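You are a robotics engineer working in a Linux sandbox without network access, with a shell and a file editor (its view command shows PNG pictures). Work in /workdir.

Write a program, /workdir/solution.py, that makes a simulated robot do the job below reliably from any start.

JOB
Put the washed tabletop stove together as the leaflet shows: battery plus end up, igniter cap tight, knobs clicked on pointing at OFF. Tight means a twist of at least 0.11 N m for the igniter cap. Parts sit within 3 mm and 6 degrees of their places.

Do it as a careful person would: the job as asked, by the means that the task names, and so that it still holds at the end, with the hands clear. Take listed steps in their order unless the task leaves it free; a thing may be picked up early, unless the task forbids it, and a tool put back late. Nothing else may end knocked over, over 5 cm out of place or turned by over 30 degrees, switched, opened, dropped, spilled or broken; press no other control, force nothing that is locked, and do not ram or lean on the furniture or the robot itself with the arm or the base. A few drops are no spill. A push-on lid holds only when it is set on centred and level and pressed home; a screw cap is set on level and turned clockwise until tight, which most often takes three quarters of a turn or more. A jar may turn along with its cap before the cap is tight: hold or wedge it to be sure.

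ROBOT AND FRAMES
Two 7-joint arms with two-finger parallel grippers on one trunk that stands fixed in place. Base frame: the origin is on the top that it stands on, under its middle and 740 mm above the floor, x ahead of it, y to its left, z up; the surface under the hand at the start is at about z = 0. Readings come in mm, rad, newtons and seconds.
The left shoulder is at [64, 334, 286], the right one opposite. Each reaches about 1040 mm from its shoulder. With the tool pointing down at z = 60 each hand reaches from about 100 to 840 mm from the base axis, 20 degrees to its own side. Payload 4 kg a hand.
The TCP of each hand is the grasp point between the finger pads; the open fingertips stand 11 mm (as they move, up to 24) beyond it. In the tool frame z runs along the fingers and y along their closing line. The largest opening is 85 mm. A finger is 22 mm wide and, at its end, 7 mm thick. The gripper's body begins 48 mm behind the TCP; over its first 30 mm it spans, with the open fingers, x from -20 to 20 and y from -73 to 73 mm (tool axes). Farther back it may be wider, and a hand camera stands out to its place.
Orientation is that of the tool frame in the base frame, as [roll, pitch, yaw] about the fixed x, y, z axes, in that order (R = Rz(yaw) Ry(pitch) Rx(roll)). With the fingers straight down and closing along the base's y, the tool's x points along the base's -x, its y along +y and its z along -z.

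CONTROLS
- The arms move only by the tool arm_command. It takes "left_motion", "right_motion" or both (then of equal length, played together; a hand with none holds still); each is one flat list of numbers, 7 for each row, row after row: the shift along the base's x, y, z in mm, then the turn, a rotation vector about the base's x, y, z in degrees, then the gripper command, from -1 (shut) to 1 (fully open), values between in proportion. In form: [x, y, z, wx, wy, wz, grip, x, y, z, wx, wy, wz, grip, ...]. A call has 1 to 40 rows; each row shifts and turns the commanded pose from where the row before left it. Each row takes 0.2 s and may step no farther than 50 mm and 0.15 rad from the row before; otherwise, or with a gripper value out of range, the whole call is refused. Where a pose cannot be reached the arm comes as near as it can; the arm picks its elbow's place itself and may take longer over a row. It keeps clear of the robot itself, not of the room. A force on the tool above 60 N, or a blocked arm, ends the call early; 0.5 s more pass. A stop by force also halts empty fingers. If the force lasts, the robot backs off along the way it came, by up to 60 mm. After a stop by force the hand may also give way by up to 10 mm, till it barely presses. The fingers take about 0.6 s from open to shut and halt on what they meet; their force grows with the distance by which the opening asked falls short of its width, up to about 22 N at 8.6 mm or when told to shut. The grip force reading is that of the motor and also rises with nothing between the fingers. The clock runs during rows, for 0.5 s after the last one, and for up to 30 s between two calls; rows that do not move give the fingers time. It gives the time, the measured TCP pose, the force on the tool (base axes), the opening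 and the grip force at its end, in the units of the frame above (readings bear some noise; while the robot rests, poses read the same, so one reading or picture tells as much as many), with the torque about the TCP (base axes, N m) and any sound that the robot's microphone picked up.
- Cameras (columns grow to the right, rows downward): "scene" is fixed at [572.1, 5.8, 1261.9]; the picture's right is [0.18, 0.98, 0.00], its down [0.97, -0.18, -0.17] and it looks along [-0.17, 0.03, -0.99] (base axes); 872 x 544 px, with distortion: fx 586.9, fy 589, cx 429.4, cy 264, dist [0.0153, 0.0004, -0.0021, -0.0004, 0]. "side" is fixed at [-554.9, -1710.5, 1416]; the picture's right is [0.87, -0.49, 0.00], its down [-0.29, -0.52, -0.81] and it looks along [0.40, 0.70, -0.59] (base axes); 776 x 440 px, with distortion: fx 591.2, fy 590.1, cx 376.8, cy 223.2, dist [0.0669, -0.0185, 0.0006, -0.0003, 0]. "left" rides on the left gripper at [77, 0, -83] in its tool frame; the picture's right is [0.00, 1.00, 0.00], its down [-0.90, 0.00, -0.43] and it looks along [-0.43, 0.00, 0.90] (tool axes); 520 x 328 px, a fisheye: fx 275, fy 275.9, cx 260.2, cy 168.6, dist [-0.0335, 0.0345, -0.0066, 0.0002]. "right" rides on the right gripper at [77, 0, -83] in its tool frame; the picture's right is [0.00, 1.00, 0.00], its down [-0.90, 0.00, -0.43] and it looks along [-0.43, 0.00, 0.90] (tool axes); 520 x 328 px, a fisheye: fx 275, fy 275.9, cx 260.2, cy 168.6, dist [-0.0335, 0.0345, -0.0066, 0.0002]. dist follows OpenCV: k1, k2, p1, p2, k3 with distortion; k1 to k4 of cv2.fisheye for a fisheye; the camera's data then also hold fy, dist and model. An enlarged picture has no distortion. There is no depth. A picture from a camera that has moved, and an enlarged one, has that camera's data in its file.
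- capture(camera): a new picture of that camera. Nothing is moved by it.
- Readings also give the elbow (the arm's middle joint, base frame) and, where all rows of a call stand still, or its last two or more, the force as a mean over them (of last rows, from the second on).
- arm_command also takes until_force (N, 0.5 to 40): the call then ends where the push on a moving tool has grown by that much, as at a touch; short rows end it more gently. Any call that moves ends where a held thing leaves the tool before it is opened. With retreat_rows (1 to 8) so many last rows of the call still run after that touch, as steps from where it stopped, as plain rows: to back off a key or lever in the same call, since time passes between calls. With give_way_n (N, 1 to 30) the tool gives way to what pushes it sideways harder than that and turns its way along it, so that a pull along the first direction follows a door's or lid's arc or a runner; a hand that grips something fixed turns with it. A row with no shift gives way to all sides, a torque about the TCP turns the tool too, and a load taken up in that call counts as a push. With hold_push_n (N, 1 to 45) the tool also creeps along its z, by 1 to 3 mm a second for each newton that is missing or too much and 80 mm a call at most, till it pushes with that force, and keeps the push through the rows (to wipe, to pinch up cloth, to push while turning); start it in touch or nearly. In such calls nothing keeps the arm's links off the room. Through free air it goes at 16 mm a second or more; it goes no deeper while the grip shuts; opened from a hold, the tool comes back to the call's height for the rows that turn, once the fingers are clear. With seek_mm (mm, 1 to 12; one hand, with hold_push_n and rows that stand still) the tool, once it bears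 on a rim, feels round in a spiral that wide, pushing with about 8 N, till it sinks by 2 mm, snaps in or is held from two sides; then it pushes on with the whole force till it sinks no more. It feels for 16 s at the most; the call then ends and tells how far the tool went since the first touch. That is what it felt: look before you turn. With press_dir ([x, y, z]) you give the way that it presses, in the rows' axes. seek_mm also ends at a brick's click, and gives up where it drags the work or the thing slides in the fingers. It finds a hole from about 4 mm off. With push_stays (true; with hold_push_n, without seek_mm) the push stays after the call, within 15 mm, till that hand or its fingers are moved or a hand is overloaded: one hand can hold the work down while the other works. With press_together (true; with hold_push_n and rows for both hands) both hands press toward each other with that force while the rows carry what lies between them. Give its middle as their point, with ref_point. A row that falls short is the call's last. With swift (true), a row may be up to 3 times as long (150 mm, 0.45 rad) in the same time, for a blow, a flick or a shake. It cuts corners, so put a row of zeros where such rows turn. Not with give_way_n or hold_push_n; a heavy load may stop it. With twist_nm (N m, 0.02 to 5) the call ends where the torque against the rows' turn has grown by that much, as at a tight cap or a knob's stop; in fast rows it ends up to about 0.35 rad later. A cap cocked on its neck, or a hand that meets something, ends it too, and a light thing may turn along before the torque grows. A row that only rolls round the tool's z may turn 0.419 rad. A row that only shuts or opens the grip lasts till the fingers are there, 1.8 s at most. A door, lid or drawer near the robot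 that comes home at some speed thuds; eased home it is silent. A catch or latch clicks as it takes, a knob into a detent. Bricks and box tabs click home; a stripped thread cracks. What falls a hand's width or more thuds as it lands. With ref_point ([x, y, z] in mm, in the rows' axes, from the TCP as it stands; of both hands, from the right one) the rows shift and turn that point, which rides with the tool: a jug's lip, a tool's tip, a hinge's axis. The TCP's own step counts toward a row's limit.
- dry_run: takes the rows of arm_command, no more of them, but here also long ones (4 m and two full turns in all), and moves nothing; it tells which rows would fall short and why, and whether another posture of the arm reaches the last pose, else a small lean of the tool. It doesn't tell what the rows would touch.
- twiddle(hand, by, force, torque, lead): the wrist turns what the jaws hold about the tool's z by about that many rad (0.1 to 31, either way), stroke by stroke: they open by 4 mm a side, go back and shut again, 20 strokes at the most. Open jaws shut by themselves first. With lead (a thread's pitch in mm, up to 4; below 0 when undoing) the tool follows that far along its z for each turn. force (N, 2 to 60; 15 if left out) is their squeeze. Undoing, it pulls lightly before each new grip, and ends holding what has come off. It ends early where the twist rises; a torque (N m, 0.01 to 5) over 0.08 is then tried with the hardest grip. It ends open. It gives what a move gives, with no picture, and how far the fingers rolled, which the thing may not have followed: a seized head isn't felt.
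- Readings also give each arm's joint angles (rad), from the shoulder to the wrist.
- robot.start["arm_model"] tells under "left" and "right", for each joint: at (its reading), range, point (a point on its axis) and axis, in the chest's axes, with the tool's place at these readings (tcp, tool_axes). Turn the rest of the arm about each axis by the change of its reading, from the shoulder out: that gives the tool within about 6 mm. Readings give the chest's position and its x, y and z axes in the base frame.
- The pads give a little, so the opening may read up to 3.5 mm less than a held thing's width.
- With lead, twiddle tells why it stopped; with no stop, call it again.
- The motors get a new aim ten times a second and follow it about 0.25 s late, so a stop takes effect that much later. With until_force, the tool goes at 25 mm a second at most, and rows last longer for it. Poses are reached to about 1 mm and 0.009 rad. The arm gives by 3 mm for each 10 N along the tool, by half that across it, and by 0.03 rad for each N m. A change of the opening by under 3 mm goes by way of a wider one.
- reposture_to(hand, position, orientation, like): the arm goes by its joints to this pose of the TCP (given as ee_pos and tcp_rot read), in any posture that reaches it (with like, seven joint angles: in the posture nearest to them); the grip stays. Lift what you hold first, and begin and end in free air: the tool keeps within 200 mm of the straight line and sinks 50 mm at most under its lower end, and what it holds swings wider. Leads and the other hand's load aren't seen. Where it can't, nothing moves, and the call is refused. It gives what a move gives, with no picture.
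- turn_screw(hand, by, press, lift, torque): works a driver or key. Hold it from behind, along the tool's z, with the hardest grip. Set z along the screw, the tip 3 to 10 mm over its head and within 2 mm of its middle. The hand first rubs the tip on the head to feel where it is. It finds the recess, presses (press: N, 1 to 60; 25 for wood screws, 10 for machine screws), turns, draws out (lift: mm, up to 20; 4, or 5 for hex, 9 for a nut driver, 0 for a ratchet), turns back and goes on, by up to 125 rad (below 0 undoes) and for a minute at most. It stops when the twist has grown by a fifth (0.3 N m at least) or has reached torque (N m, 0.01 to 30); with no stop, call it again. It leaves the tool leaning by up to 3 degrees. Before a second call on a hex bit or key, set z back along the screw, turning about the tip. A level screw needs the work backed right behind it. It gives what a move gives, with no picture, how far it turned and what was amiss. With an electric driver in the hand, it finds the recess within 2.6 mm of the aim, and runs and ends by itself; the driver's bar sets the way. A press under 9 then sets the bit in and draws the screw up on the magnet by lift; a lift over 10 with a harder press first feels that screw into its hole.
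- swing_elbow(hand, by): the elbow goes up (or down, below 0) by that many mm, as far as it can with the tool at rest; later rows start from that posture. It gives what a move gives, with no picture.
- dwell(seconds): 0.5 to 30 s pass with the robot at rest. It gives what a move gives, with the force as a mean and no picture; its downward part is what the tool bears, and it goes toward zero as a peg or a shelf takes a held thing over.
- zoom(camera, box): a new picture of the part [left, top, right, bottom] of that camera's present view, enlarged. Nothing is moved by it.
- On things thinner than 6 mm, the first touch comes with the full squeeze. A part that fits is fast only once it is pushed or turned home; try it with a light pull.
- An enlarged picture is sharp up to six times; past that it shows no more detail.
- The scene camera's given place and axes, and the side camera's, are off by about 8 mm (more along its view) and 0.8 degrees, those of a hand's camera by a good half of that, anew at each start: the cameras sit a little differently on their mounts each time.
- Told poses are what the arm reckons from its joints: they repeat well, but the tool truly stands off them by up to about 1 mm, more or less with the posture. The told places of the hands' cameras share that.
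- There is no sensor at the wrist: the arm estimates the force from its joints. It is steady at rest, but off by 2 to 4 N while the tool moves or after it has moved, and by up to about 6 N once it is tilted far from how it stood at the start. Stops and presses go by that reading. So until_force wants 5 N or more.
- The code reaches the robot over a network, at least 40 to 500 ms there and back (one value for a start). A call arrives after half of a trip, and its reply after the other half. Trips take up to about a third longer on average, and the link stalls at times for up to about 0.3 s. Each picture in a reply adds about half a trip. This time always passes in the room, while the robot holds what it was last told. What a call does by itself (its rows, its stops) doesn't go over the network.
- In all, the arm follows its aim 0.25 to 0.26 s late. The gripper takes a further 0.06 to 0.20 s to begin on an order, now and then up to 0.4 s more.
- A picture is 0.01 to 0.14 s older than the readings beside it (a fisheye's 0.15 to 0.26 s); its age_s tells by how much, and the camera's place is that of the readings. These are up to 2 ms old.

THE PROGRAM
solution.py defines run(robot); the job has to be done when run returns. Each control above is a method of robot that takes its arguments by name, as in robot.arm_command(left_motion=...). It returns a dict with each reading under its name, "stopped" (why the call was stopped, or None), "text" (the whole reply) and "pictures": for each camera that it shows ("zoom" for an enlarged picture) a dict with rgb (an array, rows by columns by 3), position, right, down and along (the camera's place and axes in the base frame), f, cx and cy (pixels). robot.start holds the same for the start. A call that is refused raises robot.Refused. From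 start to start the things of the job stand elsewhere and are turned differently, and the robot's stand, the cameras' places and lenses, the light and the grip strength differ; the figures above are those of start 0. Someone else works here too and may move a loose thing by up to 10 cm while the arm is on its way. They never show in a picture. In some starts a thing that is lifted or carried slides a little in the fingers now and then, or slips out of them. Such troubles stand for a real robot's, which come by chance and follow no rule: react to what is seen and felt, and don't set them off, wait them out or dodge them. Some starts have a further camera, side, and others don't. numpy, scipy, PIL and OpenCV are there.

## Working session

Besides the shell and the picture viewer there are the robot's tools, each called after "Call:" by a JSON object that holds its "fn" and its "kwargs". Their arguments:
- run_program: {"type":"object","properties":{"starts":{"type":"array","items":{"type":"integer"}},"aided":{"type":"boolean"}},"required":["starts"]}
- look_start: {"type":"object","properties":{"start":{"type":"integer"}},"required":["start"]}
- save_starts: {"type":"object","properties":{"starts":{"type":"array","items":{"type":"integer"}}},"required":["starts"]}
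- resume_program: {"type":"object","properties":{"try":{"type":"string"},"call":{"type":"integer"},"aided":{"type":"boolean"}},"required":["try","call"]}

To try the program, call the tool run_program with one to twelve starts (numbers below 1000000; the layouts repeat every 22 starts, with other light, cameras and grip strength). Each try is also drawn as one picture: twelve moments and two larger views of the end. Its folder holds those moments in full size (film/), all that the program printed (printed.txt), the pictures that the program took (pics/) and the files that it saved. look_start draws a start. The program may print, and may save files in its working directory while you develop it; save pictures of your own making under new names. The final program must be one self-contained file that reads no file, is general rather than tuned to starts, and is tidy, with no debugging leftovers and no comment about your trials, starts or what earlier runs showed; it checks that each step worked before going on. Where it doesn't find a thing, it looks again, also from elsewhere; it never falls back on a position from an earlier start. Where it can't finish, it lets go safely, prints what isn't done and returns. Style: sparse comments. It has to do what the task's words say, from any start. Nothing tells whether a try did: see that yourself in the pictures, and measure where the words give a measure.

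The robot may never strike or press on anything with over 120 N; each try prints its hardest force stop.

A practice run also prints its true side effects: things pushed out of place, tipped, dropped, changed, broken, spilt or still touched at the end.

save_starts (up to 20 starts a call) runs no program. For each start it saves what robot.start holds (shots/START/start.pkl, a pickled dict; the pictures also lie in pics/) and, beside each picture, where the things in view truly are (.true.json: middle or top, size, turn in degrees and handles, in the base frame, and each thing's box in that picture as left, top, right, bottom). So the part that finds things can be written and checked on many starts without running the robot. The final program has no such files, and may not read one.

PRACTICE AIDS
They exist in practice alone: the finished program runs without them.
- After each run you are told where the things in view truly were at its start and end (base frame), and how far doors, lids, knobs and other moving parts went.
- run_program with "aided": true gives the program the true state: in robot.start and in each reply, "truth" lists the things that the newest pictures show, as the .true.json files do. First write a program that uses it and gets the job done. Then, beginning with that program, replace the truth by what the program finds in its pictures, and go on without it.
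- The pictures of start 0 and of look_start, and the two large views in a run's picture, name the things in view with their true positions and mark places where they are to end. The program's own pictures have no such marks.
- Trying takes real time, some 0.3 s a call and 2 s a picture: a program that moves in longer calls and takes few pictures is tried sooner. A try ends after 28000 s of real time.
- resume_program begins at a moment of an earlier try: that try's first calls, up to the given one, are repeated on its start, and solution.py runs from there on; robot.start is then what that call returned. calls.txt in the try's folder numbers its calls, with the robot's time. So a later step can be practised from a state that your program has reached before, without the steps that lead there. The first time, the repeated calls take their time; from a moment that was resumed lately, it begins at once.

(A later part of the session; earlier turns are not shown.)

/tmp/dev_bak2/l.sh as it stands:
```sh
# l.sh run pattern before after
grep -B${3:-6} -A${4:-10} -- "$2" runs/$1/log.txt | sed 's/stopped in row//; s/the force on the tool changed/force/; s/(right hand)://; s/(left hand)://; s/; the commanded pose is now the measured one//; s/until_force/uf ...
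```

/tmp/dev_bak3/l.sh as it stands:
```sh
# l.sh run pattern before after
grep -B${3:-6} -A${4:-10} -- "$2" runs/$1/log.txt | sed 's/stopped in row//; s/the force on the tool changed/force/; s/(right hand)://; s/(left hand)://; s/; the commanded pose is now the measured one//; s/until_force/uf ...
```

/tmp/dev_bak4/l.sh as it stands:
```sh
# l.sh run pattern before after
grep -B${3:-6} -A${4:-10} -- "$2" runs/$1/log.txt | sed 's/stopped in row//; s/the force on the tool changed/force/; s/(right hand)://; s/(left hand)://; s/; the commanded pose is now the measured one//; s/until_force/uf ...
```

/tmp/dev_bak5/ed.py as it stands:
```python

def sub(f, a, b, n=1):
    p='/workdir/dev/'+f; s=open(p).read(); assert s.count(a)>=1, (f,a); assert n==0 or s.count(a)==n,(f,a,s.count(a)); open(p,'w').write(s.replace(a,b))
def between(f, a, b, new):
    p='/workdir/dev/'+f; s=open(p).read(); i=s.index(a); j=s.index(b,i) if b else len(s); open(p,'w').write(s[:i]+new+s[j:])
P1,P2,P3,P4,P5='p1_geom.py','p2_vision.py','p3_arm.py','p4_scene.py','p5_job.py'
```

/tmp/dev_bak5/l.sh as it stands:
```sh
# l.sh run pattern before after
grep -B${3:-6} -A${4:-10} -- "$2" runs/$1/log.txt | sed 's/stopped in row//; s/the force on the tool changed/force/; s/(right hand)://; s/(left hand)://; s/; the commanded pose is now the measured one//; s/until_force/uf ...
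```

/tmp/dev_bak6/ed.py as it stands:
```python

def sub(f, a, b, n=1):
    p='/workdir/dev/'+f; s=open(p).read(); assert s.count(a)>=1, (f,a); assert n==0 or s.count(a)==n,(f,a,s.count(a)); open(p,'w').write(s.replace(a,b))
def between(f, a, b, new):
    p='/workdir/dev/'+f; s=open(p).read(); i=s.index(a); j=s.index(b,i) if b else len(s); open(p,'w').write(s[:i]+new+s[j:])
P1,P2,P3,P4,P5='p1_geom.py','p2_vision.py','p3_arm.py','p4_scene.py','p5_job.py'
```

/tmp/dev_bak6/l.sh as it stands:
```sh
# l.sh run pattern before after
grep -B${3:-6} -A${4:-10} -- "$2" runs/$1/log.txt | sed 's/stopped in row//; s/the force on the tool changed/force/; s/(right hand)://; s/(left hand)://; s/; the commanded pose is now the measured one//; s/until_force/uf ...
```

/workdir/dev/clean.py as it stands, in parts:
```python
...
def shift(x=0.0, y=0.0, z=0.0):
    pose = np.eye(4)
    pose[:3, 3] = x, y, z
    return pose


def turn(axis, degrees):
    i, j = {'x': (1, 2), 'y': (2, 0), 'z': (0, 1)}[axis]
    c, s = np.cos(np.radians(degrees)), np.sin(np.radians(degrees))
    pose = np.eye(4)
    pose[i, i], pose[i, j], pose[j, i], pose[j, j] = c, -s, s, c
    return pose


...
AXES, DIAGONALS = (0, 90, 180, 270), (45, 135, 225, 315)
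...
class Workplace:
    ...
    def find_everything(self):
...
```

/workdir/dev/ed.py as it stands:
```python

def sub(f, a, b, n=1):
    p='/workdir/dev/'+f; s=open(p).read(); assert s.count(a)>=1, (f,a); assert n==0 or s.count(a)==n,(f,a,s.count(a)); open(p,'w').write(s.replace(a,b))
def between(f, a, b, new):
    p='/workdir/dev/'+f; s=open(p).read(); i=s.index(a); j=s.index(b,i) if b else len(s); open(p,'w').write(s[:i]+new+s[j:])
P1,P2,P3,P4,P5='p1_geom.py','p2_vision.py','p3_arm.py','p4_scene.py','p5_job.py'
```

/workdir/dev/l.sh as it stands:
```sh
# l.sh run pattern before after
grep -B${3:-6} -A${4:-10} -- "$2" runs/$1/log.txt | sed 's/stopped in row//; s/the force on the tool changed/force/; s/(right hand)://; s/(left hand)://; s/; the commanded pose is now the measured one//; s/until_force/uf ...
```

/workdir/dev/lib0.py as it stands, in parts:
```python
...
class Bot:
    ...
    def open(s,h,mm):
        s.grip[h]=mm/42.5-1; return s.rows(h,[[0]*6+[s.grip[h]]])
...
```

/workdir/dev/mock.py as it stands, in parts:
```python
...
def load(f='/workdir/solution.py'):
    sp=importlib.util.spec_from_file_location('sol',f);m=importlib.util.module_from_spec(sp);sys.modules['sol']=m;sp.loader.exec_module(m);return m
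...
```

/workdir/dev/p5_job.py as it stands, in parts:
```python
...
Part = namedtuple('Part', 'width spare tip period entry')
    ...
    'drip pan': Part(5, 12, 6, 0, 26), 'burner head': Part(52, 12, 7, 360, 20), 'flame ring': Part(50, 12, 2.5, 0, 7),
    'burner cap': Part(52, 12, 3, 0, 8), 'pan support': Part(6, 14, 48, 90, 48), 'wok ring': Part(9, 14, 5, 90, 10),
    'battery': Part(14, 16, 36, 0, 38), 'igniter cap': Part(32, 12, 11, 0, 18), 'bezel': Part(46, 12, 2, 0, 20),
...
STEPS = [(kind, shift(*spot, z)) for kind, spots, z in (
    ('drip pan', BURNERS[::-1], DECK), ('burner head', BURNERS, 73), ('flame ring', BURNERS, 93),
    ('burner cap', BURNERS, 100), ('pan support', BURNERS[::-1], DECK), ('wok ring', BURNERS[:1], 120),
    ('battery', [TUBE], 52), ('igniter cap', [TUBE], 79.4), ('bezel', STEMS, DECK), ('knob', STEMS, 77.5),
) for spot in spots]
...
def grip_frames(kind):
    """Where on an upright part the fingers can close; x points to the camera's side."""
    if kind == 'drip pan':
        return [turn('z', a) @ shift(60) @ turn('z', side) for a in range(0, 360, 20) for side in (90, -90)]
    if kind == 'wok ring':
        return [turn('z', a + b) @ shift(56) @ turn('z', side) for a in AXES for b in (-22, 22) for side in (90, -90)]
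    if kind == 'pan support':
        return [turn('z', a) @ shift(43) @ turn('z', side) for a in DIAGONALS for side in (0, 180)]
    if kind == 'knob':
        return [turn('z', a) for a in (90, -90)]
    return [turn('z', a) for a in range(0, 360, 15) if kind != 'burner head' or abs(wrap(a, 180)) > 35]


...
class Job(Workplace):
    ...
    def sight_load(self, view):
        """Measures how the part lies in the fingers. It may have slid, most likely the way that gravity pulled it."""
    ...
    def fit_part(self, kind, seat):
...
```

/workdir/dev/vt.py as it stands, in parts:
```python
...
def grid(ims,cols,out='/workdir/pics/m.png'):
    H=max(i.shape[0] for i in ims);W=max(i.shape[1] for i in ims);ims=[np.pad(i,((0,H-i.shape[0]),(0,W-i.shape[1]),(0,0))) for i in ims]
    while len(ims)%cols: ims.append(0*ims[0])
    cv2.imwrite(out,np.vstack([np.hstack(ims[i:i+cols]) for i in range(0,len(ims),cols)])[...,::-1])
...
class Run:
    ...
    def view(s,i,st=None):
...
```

Call:
{"fn": "run_program", "kwargs": {"starts": [104,168,129,188,148,158,200,201], "aided": true}}

```text
start 104: the program ran to its end; ended at 857 s after 404 calls; force stops 0; side effects: none; picture: runs/035_start104/film.png
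truly, at the start (base frame, mm): tabletop stove middle [343.0, 207.0, 46.0], turned -88.0 degrees; drip pan middle [270.0, 722.0, 8.0], turned 6.0 degrees; burner head middle [81.0, 133.0, 13.0], turned 104.0 degrees; flame ring middle [125.0, -76.0, 7.0], turned -86.0 degrees; burner cap middle [295.0, -89.0, 6.0], turned -66.0 degrees; pan support middle [230.0, 533.0, 30.0], turned -173.0 degrees; knob bezel middle [525.0, -244.0, 5.0], turned -171.0 degrees; drip pan middle [477.0, 735.0, 8.0], turned 97.0 degrees; burner head middle [203.0, -174.0, 13.0], turned -107.0 degrees; flame ring middle [184.0, -372.0, 7.0], turned -139.0 degrees; burner cap middle [381.0, -149.0, 6.0], turned -117.0 degrees; pan support middle [507.0, 542.0, 30.0], turned -71.0 degrees; knob bezel middle [97.0, -157.0, 5.0], turned -35.0 degrees; wok ring middle [563.0, -112.0, 20.0], turned -63.0 degrees; battery middle [447.0, -287.0, 25.0], turned 130.0 degrees; stove knob middle [296.0, -254.0, 14.0], turned 17.0 degrees
truly, at the end (base frame, mm): tabletop stove middle [343.0, 207.0, 46.0], turned -88.0 degrees; drip pan middle [368.0, 314.0, 76.0], turned -52.0 degrees; burner head middle [377.0, 103.0, 86.0], turned -87.0 degrees; flame ring middle [368.0, 313.0, 100.0], turned -12.0 degrees; burner cap middle [368.0, 313.0, 106.0], turned -4.0 degrees; pan support middle [369.0, 313.0, 98.0], turned 92.0 degrees; knob bezel middle [249.0, 309.0, 73.0], turned -139.0 degrees; drip pan middle [377.0, 103.0, 76.0], turned 24.0 degrees; burner head middle [368.0, 313.0, 86.0], turned -87.0 degrees; flame ring middle [378.0, 103.0, 100.0], turned -141.0 degrees; burner cap middle [378.0, 103.0, 106.0], turned -99.0 degrees; pan support middle [378.0, 103.0, 98.0], turned -178.0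 degrees; knob bezel middle [258.0, 99.0, 73.0], turned -76.0 degrees; wok ring middle [370.0, 312.0, 140.0], turned 92.0 degrees; battery middle [253.0, 204.0, 77.0], turned -150.0 degrees; stove knob middle [257.0, 99.0, 91.0], turned -89.0 degrees
Trying again: stopped in row 8 (left hand): the held thing left the tool; the commanded pose is now the measured one.
Trying again: the pan support is no longer where it was.
402   854 FINAL INSPECTION []
404   856 END cpu 83 pics 93 MB 276

start 168: the program ran to its end; ended at 898 s after 248 calls; force stops 0; side effects: none; picture: runs/035_start168/film.png
truly, at the start (base frame, mm): tabletop stove middle [328.0, 195.0, 46.0], turned -89.0 degrees; drip pan middle [119.0, 694.0, 8.0], turned 47.0 degrees; burner head middle [122.0, 176.0, 13.0], turned -164.0 degrees; flame ring middle [286.0, -289.0, 7.0], turned -104.0 degrees; burner cap middle [401.0, -60.0, 6.0], turned -91.0 degrees; pan support middle [197.0, 507.0, 30.0], turned -179.0 degrees; knob bezel middle [489.0, -264.0, 5.0], turned -178.0 degrees; drip pan middle [450.0, 716.0, 8.0], turned 177.0 degrees; burner head middle [113.0, 84.0, 13.0], turned 60.0 degrees; flame ring middle [271.0, -104.0, 7.0], turned -110.0 degrees; burner cap middle [383.0, -147.0, 6.0], turned -119.0 degrees; pan support middle [412.0, 535.0, 30.0], turned -80.0 degrees; knob bezel middle [36.0, -111.0, 5.0], turned -89.0 degrees; wok ring middle [572.0, -119.0, 20.0], turned 144.0 degrees; battery middle [387.0, -273.0, 7.0], turned 27.0 degrees; stove knob middle [145.0, -216.0, 14.0], turned 174.0 degrees
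truly, at the end (base frame, mm): tabletop stove middle [328.0, 195.0, 46.0], turned -89.0 degrees; drip pan middle [358.0, 301.0, 76.0], turned -28.0 degrees; burner head middle [357.0, 300.0, 86.0], turned -96.0 degrees; flame ring middle [362.0, 90.0, 100.0], turned -59.0 degrees; burner cap middle [342.0, 175.0, 81.0], turned -72.0 degrees; pan support middle [197.0, 507.0, 30.0], turned -179.0 degrees; knob bezel middle [489.0, -264.0, 5.0], turned -178.0 degrees; drip pan middle [360.0, 90.0, 76.0], turned 104.0 degrees; burner head middle [361.0, 90.0, 86.0], turned -89.0 degrees; flame ring middle [342.0, 176.0, 75.0], turned -75.0 degrees; burner cap middle [363.0, 89.0, 106.0], turned -88.0 degrees; pan support middle [430.0, 559.0, 62.0], turned 150.0 degrees; knob bezel middle [36.0, -111.0, 5.0], turned -89.0 degrees; wok ring middle [572.0, -119.0, 20.0], turned 144.0 degrees; battery middle [387.0, -273.0, 7.0], turned 27.0 degrees; stove knob middle [145.0, -216.0, 14.0], turned 174.0 degrees
Trying again: the pan support does not lie in the fingers as it should.
Giving up: a pan support is not to be seen. Not fitted: pan support, pan support, wok ring, battery, igniter cap, bezel, bezel, knob, knob.
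248   898 END cpu 535 pics 94 MB 353

start 129: the program ran to its end; ended at 792 s after 381 calls; force stops 0; side effects: none; picture: runs/035_start129/film.png
truly, at the start (base frame, mm): tabletop stove middle [362.0, 124.0, 46.0], turned -88.0 degrees; drip pan middle [64.0, 527.0, 8.0], turned -120.0 degrees; burner head middle [14.0, -152.0, 13.0], turned 177.0 degrees; flame ring middle [296.0, -148.0, 7.0], turned -84.0 degrees; burner cap middle [392.0, -151.0, 6.0], turned -34.0 degrees; pan support middle [267.0, 445.0, 30.0], turned -170.0 degrees; knob bezel middle [144.0, -425.0, 5.0], turned -141.0 degrees; drip pan middle [348.0, 623.0, 8.0], turned 83.0 degrees; burner head middle [107.0, -37.0, 13.0], turned 9.0 degrees; flame ring middle [237.0, -245.0, 7.0], turned -156.0 degrees; burner cap middle [401.0, -246.0, 6.0], turned 2.0 degrees; pan support middle [451.0, 458.0, 30.0], turned 84.0 degrees; knob bezel middle [325.0, -248.0, 5.0], turned -85.0 degrees; wok ring middle [588.0, -286.0, 20.0], turned -86.0 degrees; battery middle [358.0, -406.0, 25.0], turned 179.0 degrees; stove knob middle [166.0, -349.0, 14.0], turned 49.0 degrees
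truly, at the end (base frame, mm): tabletop stove middle [362.0, 124.0, 46.0], turned -88.0 degrees; drip pan middle [389.0, 230.0, 76.0], turned 109.0 degrees; burner head middle [389.0, 230.0, 86.0], turned -89.0 degrees; flame ring middle [389.0, 230.0, 100.0], turned -37.0 degrees; burner cap middle [390.0, 230.0, 106.0], turned 12.0 degrees; pan support middle [390.0, 230.0, 98.0], turned 92.0 degrees; knob bezel middle [275.0, 17.0, 73.0], turned -36.0 degrees; drip pan middle [395.0, 20.0, 76.0], turned -20.0 degrees; burner head middle [395.0, 20.0, 86.0], turned -89.0 degrees; flame ring middle [395.0, 20.0, 100.0], turned -124.0 degrees; burner cap middle [394.0, 21.0, 106.0], turned 34.0 degrees; pan support middle [395.0, 21.0, 98.0], turned 1.0 degrees; knob bezel middle [269.0, 227.0, 73.0], turned -69.0 degrees; wok ring middle [390.0, 230.0, 140.0], turned -88.0 degrees; battery middle [273.0, 121.0, 77.0], turned -107.0 degrees; stove knob middle [275.0, 17.0, 91.0], turned -89.0 degrees
Trying again: the bezel is no longer where it was.
Trying again: the fingers missed the knob.
379   789 FINAL INSPECTION []
381   792 END cpu 80 pics 93 MB 287

start 188: the program ran to its end; ended at 812 s after 343 calls; force stops 0; side effects: none; picture: runs/035_start188/film.png
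truly, at the start (base frame, mm): tabletop stove middle [310.0, 224.0, 46.0], turned -86.0 degrees; drip pan middle [239.0, 750.0, 8.0], turned -55.0 degrees; burner head middle [222.0, -190.0, 13.0], turned -17.0 degrees; flame ring middle [118.0, -101.0, 7.0], turned -63.0 degrees; burner cap middle [345.0, -49.0, 6.0], turned -104.0 degrees; pan support middle [224.0, 564.0, 30.0], turned -95.0 degrees; knob bezel middle [243.0, -115.0, 5.0], turned -84.0 degrees; drip pan middle [513.0, 709.0, 8.0], turned -94.0 degrees; burner head middle [150.0, -297.0, 13.0], turned -77.0 degrees; flame ring middle [40.0, -231.0, 7.0], turned 78.0 degrees; burner cap middle [422.0, -149.0, 6.0], turned -116.0 degrees; pan support middle [423.0, 547.0, 30.0], turned -94.0 degrees; knob bezel middle [541.0, -286.0, 5.0], turned 139.0 degrees; wok ring middle [579.0, -116.0, 20.0], turned 3.0 degrees; battery middle [423.0, -245.0, 25.0], turned -133.0 degrees; stove knob middle [322.0, -187.0, 14.0], turned -91.0 degrees
truly, at the end (base frame, mm): tabletop stove middle [310.0, 224.0, 46.0], turned -86.0 degrees; drip pan middle [333.0, 331.0, 76.0], turned -80.0 degrees; burner head middle [333.0, 332.0, 86.0], turned -86.0 degrees; flame ring middle [333.0, 331.0, 100.0], turned 1.0 degrees; burner cap middle [333.0, 331.0, 106.0], turned -40.0 degrees; pan support middle [332.0, 331.0, 98.0], turned -175.0 degrees; knob bezel middle [229.0, 112.0, 73.0], turned -66.0 degrees; drip pan middle [348.0, 121.0, 76.0], turned -164.0 degrees; burner head middle [348.0, 122.0, 86.0], turned -86.0 degrees; flame ring middle [348.0, 122.0, 100.0], turned 7.0 degrees; burner cap middle [347.0, 122.0, 106.0], turned -81.0 degrees; pan support middle [349.0, 120.0, 98.0], turned -176.0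 degrees; knob bezel middle [213.0, 323.0, 73.0], turned 174.0 degrees; wok ring middle [332.0, 331.0, 140.0], turned -175.0 degrees; battery middle [220.0, 218.0, 77.0], turned -72.0 degrees; stove knob middle [213.0, 322.0, 91.0], turned -86.0 degrees
341   808 FINAL INSPECTION []
343   812 END cpu 72 pics 76 MB 280

start 148: the program ran to its end; ended at 982 s after 396 calls; force stops 0; side effects: none; picture: runs/035_start148/film.png
truly, at the start (base frame, mm): tabletop stove middle [343.0, 207.0, 46.0], turned -88.0 degrees; drip pan middle [270.0, 722.0, 8.0], turned 6.0 degrees; burner head middle [81.0, 133.0, 13.0], turned 104.0 degrees; flame ring middle [125.0, -76.0, 7.0], turned -86.0 degrees; burner cap middle [295.0, -89.0, 6.0], turned -66.0 degrees; pan support middle [230.0, 533.0, 30.0], turned -173.0 degrees; knob bezel middle [525.0, -244.0, 5.0], turned -171.0 degrees; drip pan middle [477.0, 735.0, 8.0], turned 97.0 degrees; burner head middle [203.0, -174.0, 13.0], turned -107.0 degrees; flame ring middle [184.0, -372.0, 7.0], turned -139.0 degrees; burner cap middle [381.0, -149.0, 6.0], turned -117.0 degrees; pan support middle [507.0, 542.0, 30.0], turned -71.0 degrees; knob bezel middle [97.0, -157.0, 5.0], turned -35.0 degrees; wok ring middle [563.0, -112.0, 20.0], turned -63.0 degrees; battery middle [447.0, -287.0, 25.0], turned 130.0 degrees; stove knob middle [296.0, -254.0, 14.0], turned 17.0 degrees
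truly, at the end (base frame, mm): tabletop stove middle [343.0, 208.0, 46.0], turned -88.0 degrees; drip pan middle [368.0, 314.0, 76.0], turned -51.0 degrees; burner head middle [378.0, 104.0, 86.0], turned -88.0 degrees; flame ring middle [369.0, 314.0, 100.0], turned -8.0 degrees; burner cap middle [369.0, 314.0, 106.0], turned -4.0 degrees; pan support middle [368.0, 313.0, 98.0], turned 93.0 degrees; knob bezel middle [248.0, 309.0, 73.0], turned -139.0 degrees; drip pan middle [377.0, 104.0, 76.0], turned 26.0 degrees; burner head middle [368.0, 314.0, 86.0], turned -87.0 degrees; flame ring middle [378.0, 105.0, 100.0], turned -140.0 degrees; burner cap middle [378.0, 104.0, 106.0], turned -99.0 degrees; pan support middle [377.0, 104.0, 98.0], turned -177.0 degrees; knob bezel middle [257.0, 99.0, 73.0], turned -76.0 degrees; wok ring middle [368.0, 314.0, 140.0], turned 92.0 degrees; battery middle [252.0, 204.0, 77.0], turned -150.0 degrees; stove knob middle [248.0, 309.0, 91.0], turned -87.0 degrees
Trying again: the fingers missed the burner head.
394   977 FINAL INSPECTION []
396   982 END cpu 79 pics 83 MB 295

start 158: the program ran to its end; ended at 791 s after 368 calls; force stops 0; side effects: none; picture: runs/035_start158/film.png
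truly, at the start (base frame, mm): tabletop stove middle [280.0, -87.0, 46.0], turned 1.0 degrees; drip pan middle [289.0, 333.0, 8.0], turned 165.0 degrees; burner head middle [169.0, -585.0, 13.0], turned -44.0 degrees; flame ring middle [276.0, -481.0, 7.0], turned 25.0 degrees; burner cap middle [265.0, -325.0, 6.0], turned -89.0 degrees; pan support middle [269.0, 169.0, 30.0], turned 91.0 degrees; knob bezel middle [200.0, -489.0, 5.0], turned -94.0 degrees; drip pan middle [474.0, 356.0, 8.0], turned 4.0 degrees; burner head middle [455.0, -343.0, 13.0], turned 29.0 degrees; flame ring middle [183.0, -391.0, 7.0], turned -121.0 degrees; burner cap middle [368.0, -463.0, 6.0], turned 60.0 degrees; pan support middle [587.0, 170.0, 30.0], turned -85.0 degrees; knob bezel middle [10.0, -641.0, 5.0], turned -73.0 degrees; wok ring middle [575.0, -530.0, 20.0], turned 173.0 degrees; battery middle [312.0, -687.0, 7.0], turned -53.0 degrees; stove knob middle [279.0, -591.0, 14.0], turned -25.0 degrees
truly, at the end (base frame, mm): tabletop stove middle [280.0, -87.0, 46.0], turned 1.0 degrees; drip pan middle [175.0, -61.0, 76.0], turned 50.0 degrees; burner head middle [385.0, -55.0, 86.0], turned 1.0 degrees; flame ring middle [174.0, -59.0, 100.0], turned 117.0 degrees; burner cap middle [385.0, -54.0, 106.0], turned -43.0 degrees; pan support middle [176.0, -60.0, 98.0], turned -179.0 degrees; knob bezel middle [388.0, -175.0, 73.0], turned -17.0 degrees; drip pan middle [385.0, -55.0, 76.0], turned -71.0 degrees; burner head middle [175.0, -59.0, 86.0], turned 1.0 degrees; flame ring middle [385.0, -54.0, 100.0], turned -44.0 degrees; burner cap middle [174.0, -60.0, 106.0], turned 152.0 degrees; pan support middle [386.0, -55.0, 98.0], turned -88.0 degrees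; knob bezel middle [178.0, -180.0, 73.0], turned 93.0 degrees; wok ring middle [176.0, -60.0, 140.0], turned 1.0 degrees; battery middle [283.0, -178.0, 77.0], turned -80.0 degrees; stove knob middle [177.0, -180.0, 91.0], turned 1.0 degrees
366   787 FINAL INSPECTION []
368   790 END cpu 77 pics 81 MB 285

start 200: the program ran to its end; ended at 776 s after 335 calls; force stops 0; side effects: none; picture: runs/035_start200/film.png
truly, at the start (base frame, mm): tabletop stove middle [281.0, 24.0, 46.0], turned -85.0 degrees; drip pan middle [160.0, 509.0, 8.0], turned 90.0 degrees; burner head middle [304.0, -373.0, 13.0], turned 112.0 degrees; flame ring middle [556.0, -316.0, 7.0], turned 130.0 degrees; burner cap middle [267.0, -262.0, 6.0], turned -89.0 degrees; pan support middle [218.0, 337.0, 30.0], turned -84.0 degrees; knob bezel middle [101.0, -457.0, 5.0], turned 111.0 degrees; drip pan middle [354.0, 525.0, 8.0], turned -4.0 degrees; burner head middle [501.0, -229.0, 13.0], turned -85.0 degrees; flame ring middle [176.0, -246.0, 7.0], turned -58.0 degrees; burner cap middle [406.0, -274.0, 6.0], turned -109.0 degrees; pan support middle [438.0, 347.0, 30.0], turned -101.0 degrees; knob bezel middle [202.0, -519.0, 5.0], turned 21.0 degrees; wok ring middle [583.0, -461.0, 20.0], turned 147.0 degrees; battery middle [403.0, -474.0, 29.0], turned -97.0 degrees; stove knob middle [387.0, -364.0, 14.0], turned 73.0 degrees
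truly, at the end (base frame, mm): tabletop stove middle [281.0, 24.0, 46.0], turned -85.0 degrees; drip pan middle [303.0, 130.0, 76.0], turned 8.0 degrees; burner head middle [320.0, -79.0, 86.0], turned -86.0 degrees; flame ring middle [301.0, 131.0, 100.0], turned -160.0 degrees; burner cap middle [320.0, -79.0, 106.0], turned -53.0 degrees; pan support middle [302.0, 130.0, 98.0], turned -86.0 degrees; knob bezel middle [200.0, -89.0, 73.0], turned -110.0 degrees; drip pan middle [320.0, -78.0, 76.0], turned -165.0 degrees; burner head middle [301.0, 131.0, 86.0], turned -85.0 degrees; flame ring middle [320.0, -79.0, 100.0], turned -159.0 degrees; burner cap middle [301.0, 131.0, 106.0], turned -60.0 degrees; pan support middle [321.0, -79.0, 98.0], turned -175.0 degrees; knob bezel middle [182.0, 121.0, 73.0], turned -170.0 degrees; wok ring middle [302.0, 129.0, 140.0], turned -176.0 degrees; battery middle [191.0, 16.0, 77.0], turned 1.0 degrees; stove knob middle [182.0, 121.0, 91.0], turned -84.0 degrees
333   772 FINAL INSPECTION []
335   776 END cpu 67 pics 74 MB 303

start 201: the program ran to its end; ended at 723 s after 339 calls; force stops 0; side effects: none; picture: runs/035_start201/film.png
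truly, at the start (base frame, mm): tabletop stove middle [322.0, 201.0, 46.0], turned -90.0 degrees; drip pan middle [243.0, 736.0, 8.0], turned 46.0 degrees; burner head middle [175.0, -81.0, 13.0], turned 55.0 degrees; flame ring middle [11.0, -178.0, 7.0], turned -145.0 degrees; burner cap middle [391.0, -60.0, 6.0], turned -90.0 degrees; pan support middle [226.0, 530.0, 30.0], turned -127.0 degrees; knob bezel middle [123.0, 148.0, 5.0], turned -42.0 degrees; drip pan middle [515.0, 717.0, 8.0], turned 90.0 degrees; burner head middle [307.0, -150.0, 13.0], turned -28.0 degrees; flame ring middle [600.0, -254.0, 7.0], turned 88.0 degrees; burner cap middle [436.0, -156.0, 6.0], turned -54.0 degrees; pan support middle [505.0, 535.0, 30.0], turned 171.0 degrees; knob bezel middle [154.0, -242.0, 5.0], turned 154.0 degrees; wok ring middle [581.0, -100.0, 20.0], turned 95.0 degrees; battery middle [437.0, -307.0, 25.0], turned -47.0 degrees; stove knob middle [307.0, -236.0, 14.0], turned -60.0 degrees
truly, at the end (base frame, mm): tabletop stove middle [322.0, 201.0, 46.0], turned -90.0 degrees; drip pan middle [353.0, 306.0, 76.0], turned 0.0 degrees; burner head middle [353.0, 305.0, 86.0], turned -90.0 degrees; flame ring middle [353.0, 305.0, 100.0], turned -172.0 degrees; burner cap middle [353.0, 305.0, 106.0], turned -31.0 degrees; pan support middle [352.0, 306.0, 98.0], turned 180.0 degrees; knob bezel middle [233.0, 307.0, 73.0], turned -42.0 degrees; drip pan middle [352.0, 96.0, 76.0], turned 14.0 degrees; burner head middle [351.0, 96.0, 86.0], turned -91.0 degrees; flame ring middle [351.0, 96.0, 100.0], turned 27.0 degrees; burner cap middle [351.0, 96.0, 106.0], turned -43.0 degrees; pan support middle [352.0, 96.0, 98.0], turned 90.0 degrees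; knob bezel middle [231.0, 97.0, 73.0], turned 62.0 degrees; wok ring middle [353.0, 305.0, 140.0], turned -90.0 degrees; battery middle [232.0, 202.0, 77.0], turned 28.0 degrees; stove knob middle [233.0, 307.0, 91.0], turned -90.0 degrees
Trying again: the fingers missed the burner cap.
337   720 FINAL INSPECTION []
339   723 END cpu 65 pics 71 MB 264
```

```bash
cd /workdir; bash dev/l.sh 035_start168 "TROUBLE" 12 14 200 | head -40; cat > dev/gs.py <<'E'
import pickle,glob,sys,re,os,numpy as np
N={'tabletop stove':'stove','knob bezel':'bezel','stove knob':'knob'}
for d in [d for a in sys.argv[1:] for d in sorted(glob.glob(f'/workdir/runs/{a}*'))]:
    if not os.path.exists(d+'/tape.pkl'): continue
    log=open(d+'/log.txt').read();tape=pickle.load(open(d+'/tape.pkl','rb'))['tape'];out=''
    for l in log.split('\n'):
        m=re.match(r'\s*(\d+)\s+\d+ next_move == (\w+) ([a-z ]+) \[.*lean (\d+)',l)
        if m: hand=m[2];lean=m[4]
        m=re.match(r'\s*(\d+)\s+\d+ sight_load.* (pan support|drip pan|wok ring) sc \S+ t(\S+)',l)
        if m:
            r=tape[int(m[1])-2][2];t=re.search(r'TRUE.* t(\d+)',l)
            out+=' | %s %s l%s g%.0f t%s'%(m[2][:3],hand[0],lean,r[hand+'_grip_force'],t[1] if t else '?'+m[3])
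    print(os.path.basename(d)[:3],os.path.basename(d)[9:],out)
E
python3 dev/gs.py 017 018 026 034 035
```

```text
153 285 next_move == left pan support [411.9 534.3 -0. ] y-260.4 t0.0 s0.71 cost 0.02 lean 0 open 20 final True goal [360.3 90.9 68. ] 
154 289 11r R [ 435.9 -193.7 199.9] F [ 0.4 0.8 -3.1] Tz -0.03 op 58.9 
155 290 1r L [356.2 301.7 188.6] F [ 1.1 1.3 -0.7] Tz 0.31 op 19.5 
156 293 10r L [436.7 569.2 136.4] F [1.3 0.7 0. ] Tz 0.04 op 19.5 
157 293 spot_again True pan support [411.8 534.3 -0.1] y-260.3 t0.0 s0.80 sc 0.80 TRUE d[-0.2 -0.7 -0.3] y-80.0 t0 z[0.0, 60.0] #43
158 295 2r L [437.2 569.9 133.7] F [0.5 1.7 0.4] Tz 0.19 op 19.5 
159 297 10r L {'uf': 8} [436.6 569.1 90.9] F [-0.2 1. -0.1] Tz 0.27 op 19.5 
160 299 5r L {'uf': 8} [436.8 569. 72.2] F [0.2 1.2 0.8] Tz 0.45 op 19.5 
161 300 1r L [436.6 569.1 72. ] F [0.3 2.3 1.4] Tz 0.26 op 6.1 
162 301 2r L [436.3 569. 96.5] F [ 0.7 0.4 -4.4] Tz 0.23 op 6.1 
163 306 20r L [390.7 61.7 212.7] F [-0.8 2. -3.5] Tz 0.21 op 9.9 
164 306 sight_load RAISED pan support sc 0.04 t0.8 slid [ 0.3 0.2 0.3 -0. 0. -0.4] TRUE d[-28.5 -6.9 9.6] y-62.0 t88 z[82.0, 240.0] #44
164 306 TROUBLE the pan support does not lie in the fingers as it should
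165 309 4r L {'uf': 12} [390.9 61.3 243. ] F [ 1. 0.9 -4.2] Tz 0.15 op 9.9 
166 314 20r L [436.9 568.6 136.8] F [ 0.3 0.8 -4.3] Tz 0.31 op 9.9 
167 314 sight_load RAISED pan support sc 0.01 t0.5 slid [ 0.3 0.2 0.3 -0. 0. -0.4] TRUE d[ 10.9 -27.7 9.3] y48.0 t89 z[4.0, 165.0] #45
168 316 4r L [436.8 569.5 137.1] F [-0.4 0.9 -3.4] Tz 0.17 op 9.9 
169 318 10r L {'uf': 8} [437.5 568.8 122.2] F [ 0.1 1.4 -3.3] Tz 0.22 op 9.9 STOP 6 force 
169 318 lower 50.19999999999999 
170 320 1r L [436.8 568.8 122.6] F [0.9 0.5 0. ] Tz 0.19 op 12.8 
171 321 5r L [436.3 569.5 187.2] F [ 0.2 0.7 -0.3] Tz 0.15 op 12.8 
172 322 1r L [436.5 569.5 207.7] F [ 0.3 1.1 -0.7] Tz 0.37 op 12.8 
173 324 4r L [436.4 569.3 206.9] F [ 0.3 1.4 -0.6] Tz 0.30 op 85.1 
174 324 take_in left missing ['pan support'] #46
175 324 take_in scene missing ['pan support'] #47
176 324 take_in scene missing ['pan support'] #48
177 324 take_in scene missing ['pan support'] #49
017 10  | dri l l0 g28 t1 | dri l l0 g27 t1 | pan l l0 g30 t0 | pan l l12 g30 t0 | wok l l0 g31 t2
017 11  | dri l l0 g30 t0 | dri l l12 g30 t0 | pan l l0 g33 t0 | pan l l22 g32 t0 | wok r l0 g33 t1
017 12  | dri l l0 g38 t1 | dri l l0 g40 t0 | pan l l0 g42 t0 | pan l l0 g42 t0 | wok l l0 g43 t1
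017 13  | dri l l0 g28 t0 | dri l l0 g29 t1 | pan l l0 g30 t0 | pan l l0 g30 t0 | wok l l0 g31 t2
017 14  | dri l l0 g22 t1 | dri l l0 g25 t1 | pan l l0 g26 t1 | pan l l0 g27 t1 | wok l l0 g27 t2
017 15  | dri l l0 g37 t0 | dri l l0 g36 t0 | pan l l0 g38 t0 | pan l l0 g38 t0 | wok l l0 g39 t1
017 5  | dri l l0 g24 t1 | dri l l12 g24 t1 | pan l l0 g25 t0 | pan l l12 g26 t1 | wok r l0 g26 t2
017 8  | dri l l0 g23 t1 | dri l l0 g22 t0 | pan l l0 g25 t1 | pan l l12 g24 t2 | wok l l0 g24 t1
018 16  | dri l l0 g40 t0 | dri l l0 g40 t0 | pan l l0 g41 t0 | pan l l0 g41 t0 | wok l l0 g42 t1
018 17  | dri l l0 g19 t1 | dri l l0 g20 t1 | pan l l0 g22 t0 | pan l l0 g22 t0 | wok l l0 g23 t1
018 18  | dri r l0 g38 t1 | dri l l0 g37 t0 | pan r l0 g39 t0 | pan l l0 g39 t0 | wok r l0 g40 t1
018 19  | dri l l0 g31 t1 | dri l l12 g34 t0 | pan l l0 g35 t0 | pan l l0 g35 t0 | wok r l0 g36 t1
018 20  | dri l l0 g29 t1 | dri l l0 g30 t0 | pan l l0 g32 t0 | pan l l0 g31 t0 | wok l l0 g32 t2
018 21  | dri l l0 g20 t1 | dri l l12 g19 t3 | pan l l0 g21 t0 | pan l l12 g21 t3 | wok r l0 g22 t1
018 32  | dri l l0 g28 t1 | dri l l0 g28 t1
018 36  | dri l l0 g34 t1 | dri l l0 g36 t1 | pan l l0 g38 t0 | pan l l12 g38 t0 | wok l l0 g39 t1
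026 69  | dri l l0 g17 t1 | dri l l0 g18 t1 | pan l l0 g19 t2 | pan l l0 g19 t17 | wok l l0 g20 t3
026 72  | dri l l0 g23 t1 | dri l l0 g22 t1 | pan l l0 g26 t0 | pan l l0 g26 t0 | wok l l0 g27 t2
026 73  | dri l l0 g21 t4 | dri l l12 g24 t0 | pan l l0 g26 t0 | pan l l12 g26 t0 | wok r l0 g25 t1
026 76  | dri l l0 g33 t1 | dri l l0 g32 t1 | pan l l0 g34 t0 | pan l l12 g34 t0 | wok l l0 g34 t2
026 78  | dri l l0 g34 t1 | dri l l0 g35 t1 | pan l l0 g38 t0 | pan l l0 g38 t0 | wok l l0 g39 t0
026 80  | dri l l0 g31 t1 | dri l l0 g34 t1 | pan l l0 g35 t5 | pan l l0 g35 t0 | wok l l0 g36 t1 | wok l l0 g36 t1
026 84  | dri r l0 g32 t1 | dri l l0 g29 t1 | pan r l0 g33 t0 | pan l l0 g33 t0 | wok r l0 g34 t1 | wok r l0 g33 t0
026 92  | dri l l0 g27 t1 | dri l l12 g29 t0 | pan l l0 g30 t0 | pan l l0 g30 t1 | wok r l0 g31 t1
034 104  | dri l l0 g21 t1 | dri l l0 g21 t0
034 119  | dri l l0 g24 t1 | dri l l12 g25 t1 | pan l l0 g27 t1 | pan l l12 g27 t0 | wok r l0 g28 t2
034 145  | dri l l0 g31 t0 | dri l l0 g32 t0 | pan l l0 g34 t4 | pan l l0 g33 t4 | pan l l0 g34 t0 | wok l l0 g34 t2
034 156  | dri l l0 g22 t1 | dri l l22 g25 t0 | pan l l0 g27 t0 | pan l l22 g26 t0 | wok r l0 g27 t2
034 168  | dri l l0 g17 t1 | dri l l0 g20 t1
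034 191  | dri l l0 g22 t0 | dri l l0 g22 t1 | pan l l0 g23 t0 | pan l l0 g24 t1 | wok l l0 g24 t2
034 197  | dri l l0 g32 t1 | dri l l0 g32 t0 | pan l l0 g34 t0 | pan l l12 g34 t0 | wok r l0 g34 t1
034 89  | dri l l0 g33 t1 | dri l l0 g35 t1 | pan l l0 g36 t0 | pan l l12 g36 t2 | wok l l0 g37 t1
035 104  | dri l l0 g21 t1 | dri l l0 g21 t1 | pan l l0 g22 t0 | pan l l0 g23 t5 | wok l l0 g23 t2
035 129  | dri l l0 g26 t1 | dri l l12 g29 t1 | pan l l0 g30 t0 | pan l l0 g30 t0 | wok r l0 g31 t2
035 148  | dri l l0 g39 t0 | dri l l0 g38 t0 | pan l l0 g40 t3 | pan l l0 g40 t1 | wok l l0 g41 t1
035 158  | dri l l0 g31 t0 | dri l l12 g33 t1 | pan l l0 g35 t0 | pan l l0 g35 t0 | wok r l0 g35 t1
035 168  | dri l l0 g18 t1 | dri l l0 g20 t1 | pan l l0 g22 t88 | pan l l0 g22 t89
035 188  | dri l l0 g31 t0 | dri l l0 g33 t0 | pan l l0 g36 t0 | pan l l0 g35 t0 | wok l l0 g36 t1
035 200  | dri l l0 g19 t1 | dri l l22 g21 t1 | pan l l0 g22 t0 | pan l l22 g23 t7 | wok r l0 g22 t3
035 201  | dri l l0 g38 t1 | dri l l0 g39 t0 | pan l l0 g41 t0 | pan l l0 g41 t0 | wok l l0 g42 t1
```

```bash
cd /workdir; cat > /tmp/e.py <<'E'
exec(open('/workdir/dev/ed.py').read())
sub(P5,"'pan support': Part(6, 14, 48, 90, 48)","'pan support': Part(45, 12, 47, 90, 48)")
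sub(P5,"shift(43) @ turn('z', side) for a in DIAGONALS for side in (0, 180)]","shift(53) @ turn('z', side) for a in DIAGONALS for side in (90, -90)]")
E
python3 /tmp/e.py; cp dev/x.py dev/xfin.py; cat > dev/x.py <<'E'

def experiment(job):
    job.find_everything()
    for step in STEPS[8:11]: job.fit_part(*step)
E
cat dev/resume.py; python3 dev/resume.py 035_start168 153 dev/x.py
```

```text
# resume.py run call [x.py]  -> solution.py with the state embedded
import sys,pickle,base64,glob,subprocess
d=pickle.load(open(sorted(glob.glob(f'/workdir/runs/{sys.argv[1]}') or glob.glob(f'/workdir/runs/{sys.argv[1]}*'))[-1]+'/tape.pkl','rb'));n=int(sys.argv[2])
st=d['states'].get(n) or max([c for c in d['cases'] if c['n']<=n],key=lambda c:c['n'])['state']
print('states at',list(d['states']))
open('/workdir/dev/res.py','w').write('\nRESUME=%r\n'%base64.b64encode(pickle.dumps(st)))
subprocess.run(['bash','/workdir/dev/build.sh','dev/harness.py','dev/res.py',*sys.argv[3:]])
states at [29, 45, 60, 75, 90, 106, 122, 138, 153]
```

Call:
{"fn": "resume_program", "kwargs": {"try": "035_start168", "call": 153, "aided": true}}

```text
start 168: the program ran to its end; ended at 385 s after 50 calls; force stops 0; side effects: none; picture: runs/036_start168/film.png
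truly, at the start (base frame, mm): tabletop stove middle [328.0, 195.0, 46.0], turned -89.0 degrees; drip pan middle [119.0, 694.0, 8.0], turned 47.0 degrees; burner head middle [122.0, 176.0, 13.0], turned -164.0 degrees; flame ring middle [286.0, -289.0, 7.0], turned -104.0 degrees; burner cap middle [401.0, -60.0, 6.0], turned -91.0 degrees; pan support middle [197.0, 507.0, 30.0], turned -179.0 degrees; knob bezel middle [489.0, -264.0, 5.0], turned -178.0 degrees; drip pan middle [450.0, 716.0, 8.0], turned 177.0 degrees; burner head middle [113.0, 84.0, 13.0], turned 60.0 degrees; flame ring middle [271.0, -104.0, 7.0], turned -110.0 degrees; burner cap middle [383.0, -147.0, 6.0], turned -119.0 degrees; pan support middle [412.0, 535.0, 30.0], turned -80.0 degrees; knob bezel middle [36.0, -111.0, 5.0], turned -89.0 degrees; wok ring middle [572.0, -119.0, 20.0], turned 144.0 degrees; battery middle [387.0, -273.0, 7.0], turned 27.0 degrees; stove knob middle [145.0, -216.0, 14.0], turned 174.0 degrees
truly, at the end (base frame, mm): tabletop stove middle [328.0, 195.0, 46.0], turned -89.0 degrees; drip pan middle [357.0, 301.0, 76.0], turned -27.0 degrees; burner head middle [356.0, 301.0, 86.0], turned -89.0 degrees; flame ring middle [361.0, 92.0, 100.0], turned -58.0 degrees; burner cap middle [356.0, 301.0, 106.0], turned -29.0 degrees; pan support middle [357.0, 301.0, 98.0], turned 91.0 degrees; knob bezel middle [489.0, -264.0, 5.0], turned -178.0 degrees; drip pan middle [360.0, 92.0, 76.0], turned 102.0 degrees; burner head middle [360.0, 91.0, 86.0], turned -89.0 degrees; flame ring middle [356.0, 302.0, 100.0], turned -48.0 degrees; burner cap middle [361.0, 92.0, 106.0], turned -88.0 degrees; pan support middle [361.0, 91.0, 98.0], turned -179.0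 degrees; knob bezel middle [36.0, -111.0, 5.0], turned -89.0 degrees; wok ring middle [357.0, 301.0, 140.0], turned 1.0 degrees; battery middle [387.0, -273.0, 7.0], turned 27.0 degrees; stove knob middle [145.0, -216.0, 14.0], turned 174.0 degrees
 50   385 END cpu 13 pics 9 MB 174
```

```bash
cd /workdir; bash dev/l.sh 036_start168 "next_move" 0 21 170 | head -44; python3 - <<'E'
import pickle
tape=pickle.load(open('runs/036_start168/tape.pkl','rb'))['tape']
print([[x['tilt'] for x in r.get('truth',[]) if x['name'] in('pan support','wok ring')] for n,k,r in tape][5:])
exec(open('/workdir/dev/vt.py').read())
r=Run('036_start168')
grid([cv2.resize(((r.view(i).rgb/255)**.6*255).astype('u1'),(640,480)) for i in (1,4)],2)
E
```

```text
 1 286 next_move == left pan support [411.9 534.3 -0. ] y-260.4 t0.0 s0.71 cost 0.19 lean 0 open 57 final True goal [360.3 90.9 68. ] 
 2 290 10r R [ 319.3 -179.8 190.1] F [ 1.5 2.2 -1.1] Tz -0.02 op 58.9 
 3 291 1r L [356.3 301.6 188.6] F [0.7 1.1 0. ] Tz 0.21 op 57.3 
 4 294 10r L [368.6 565.3 133.3] F [0.7 1.9 0.8] Tz 0.16 op 57.3 
 5 294 spot_again True pan support [412.3 534.1 -0.2] y-260.4 t0.0 s0.80 sc 0.80 TRUE d[ 0.3 -0.9 -0.4] y-80.0 t0 z[0.0, 60.0] #0
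 6 296 2r L [369.3 564.5 130.7] F [0.2 0.9 0.4] Tz 0.18 op 57.3 
 7 298 10r L {'uf': 8} [369. 565.4 88.4] F [0.4 1.2 0.9] Tz 0.34 op 57.3 
 8 300 5r L {'uf': 8} [368.3 564.6 68.4] F [0.2 0.8 0.6] Tz 0.27 op 57.3 
 9 302 1r L [369.2 564.9 68.4] F [ 1.1 0.2 -0.2] Tz 0.18 op 44.8 
 10 303 2r L [368.8 564.2 92.8] F [ 0.3 1.3 -3.8] Tz 0.15 op 44.8 
 11 308 19r L [397.6 128.9 209.6] F [ 0. 1. -4.] Tz 0.25 op 44.8 
 12 308 sight_load pan support sc 0.76 t0.5 slid [ 0.2 0. -0.4 -0. 0.1 -0. ] TRUE d[ 0.1 0.1 -0.5] y-178.0 t1 z[141.0, 203.0] #1
 12 308 sight_stove [0.17, 0.94, -0.01, -0.0, -0.0, 0.0] #1
 13 310 4r L [396.7 131.1 188.5] F [ 1.2 0.8 -3.5] Tz 0.25 op 44.8 
 14 313 8r L {'uf': 8} [397.9 129.7 157.8] F [ 1.4 1.2 -4.2] Tz 0.24 op 44.8 
 15 314 6r L {'uf': 8} [397.2 129.2 136.1] F [0.2 1. 2.5] Tz 0.22 op 44.8 
 15 314 lower -0.11976766966878927 
 16 316 1r L [397.2 129.3 136.1] F [ 0.1 0.3 -0.2] Tz 0.20 op 52.5 
 17 318 5r L [396.8 129.9 199.4] F [ 0.1 0.9 -1.5] Tz 0.29 op 52.5 
 18 318 sight_stove [-0.02, 0.23, -0.2, 0.0, -0.0, 0.0] #2
 18 318 is_seated True pan support sc 0.79 off [ 0.6 0.2 -0. -0.1 -0.3 -0.2] TRUE d[-0.3 0.1 -0.3] y-179.0 t0 z[68.0, 128.0] #2
 18 318 STATE pan support
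 18 318 next_move == left pan support [196.3 506.7 -0. ] y-89.2 t0.0 s0.88 cost 0.50 lean 0 open 57 final True goal [356.5 300.8 68. ] 
 19 321 1r L [396.8 129.9 199.3] F [-0.4 0.9 -1.2] Tz 0.33 op 57.6 
 20 326 25r L [233.3 543.7 132.5] F [ 0.7 1.6 -0.3] Tz 0.12 op 57.6 
 21 326 spot_again True pan support [196.6 506.3 -0.2] y-89.2 t0.0 s0.88 sc 0.84 TRUE d[-0.4 -0.7 -0.4] y-179.0 t0 z[0.0, 60.0] #3
 22 328 2r L [233.3 544.8 129.4] F [0.1 0.5 1.1] Tz 0.26 op 57.6 
 23 331 10r L {'uf': 8} [232.8 544.5 88.4] F [0.6 1.3 0.6] Tz -0.01 op 57.6 
 24 332 5r L {'uf': 8} [234.5 543.9 68.6] F [-0.6 1.3 0.4] Tz 0.08 op 57.6 
 25 334 1r L [234.4 543.6 68.6] F [-0.4 1. 0.9] Tz 0.09 op 44.8 
 26 335 2r L [234.3 543.9 92.7] F [ 0.4 0.2 -3.2] Tz 0.19 op 44.8 
 27 339 16r L [393.9 263.4 209.7] F [ 0. 1.2 -4.1] Tz 0.16 op 44.8 
 28 339 sight_load pan support sc 0.76 t0.4 slid [ 0.7 0.1 -0.1 0.3 -0.1 -0.3] TRUE d[-0.5 0.2 -0.4] y91.0 t0 z[140.0, 201.0] #4
 28 339 sight_stove [0.14, 0.04, -0.12, 0.0, -0.0, 0.0] #4
 29 342 4r L [394.2 263.5 188.5] F [ 0.4 2.4 -3.4] Tz 0.17 op 44.8 
 30 344 7r L {'uf': 8} [393.2 263.8 158.6] F [ 0.6 2.1 -3.8] Tz 0.27 op 44.8 
 31 346 6r L {'uf': 8} [393.8 263.5 136.9] F [ 0.4 0.9 -2.2] Tz 0.11 op 44.8 STOP 6 force 
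 31 346 lower 0.2429362929424883 
 32 348 1r L [393.9 263.4 136.9] F [ 0.6 2. -0.6] Tz 0.17 op 52.5 
 33 349 5r L [394.3 263. 201.3] F [ 1.4 1.5 -0.8] Tz 0.18 op 52.5 
 34 349 sight_stove [0.18, -0.03, -0.1, 0.0, -0.0, -0.0] #5
 34 349 is_seated True pan support sc 0.82 off [ 0.9 -0.1 0.1 0.2 -0.2 0.1] TRUE d[ 0.3 -0.4 -0.1] y91.0 t0 z[68.0, 128.0] #5
 34 349 STATE wok ring
 34 349 next_move == left wok ring [ 573.1 -119.8 -0. ] y-36.3 t0.0 s0.81 cost 0.41 lean 0 open 23 final True goal [356.5 300.8 120. ] 
[[0, 0, 0], [0, 0, 0], [0, 0, 0], [0, 0, 0], [0, 0, 0], [0, 1, 0], [0, 1, 0], [0, 0, 0], [0, 0, 0], [0, 0, 0], [0, 0, 0], [0, 0, 0], [0, 0, 0], [0, 0, 0], [0, 0, 0], [0, 0, 0], [0, 0, 0], [0, 0, 0], [0, 0, 0], [0, 0, 0], [0, 0, 0], [0, 0, 0], [0, 0, 0], [0, 0, 0], [0, 0, 0], [0, 0, 0], [0, 0, 0], [0, 0, 0], [0, 0, 0], [0, 0, 0], [0, 0, 0], [0, 0, 0], [0, 0, 0], [0, 0, 0], [0, 0, 0], [0, 0, 0], [0, 0, 0], [0, 0, 2], [0, 0, 2], [0, 0, 2], [0, 0, 1], [0, 0, 0], [0, 0, 0], [0, 0, 0], [0, 0, 0]]
```

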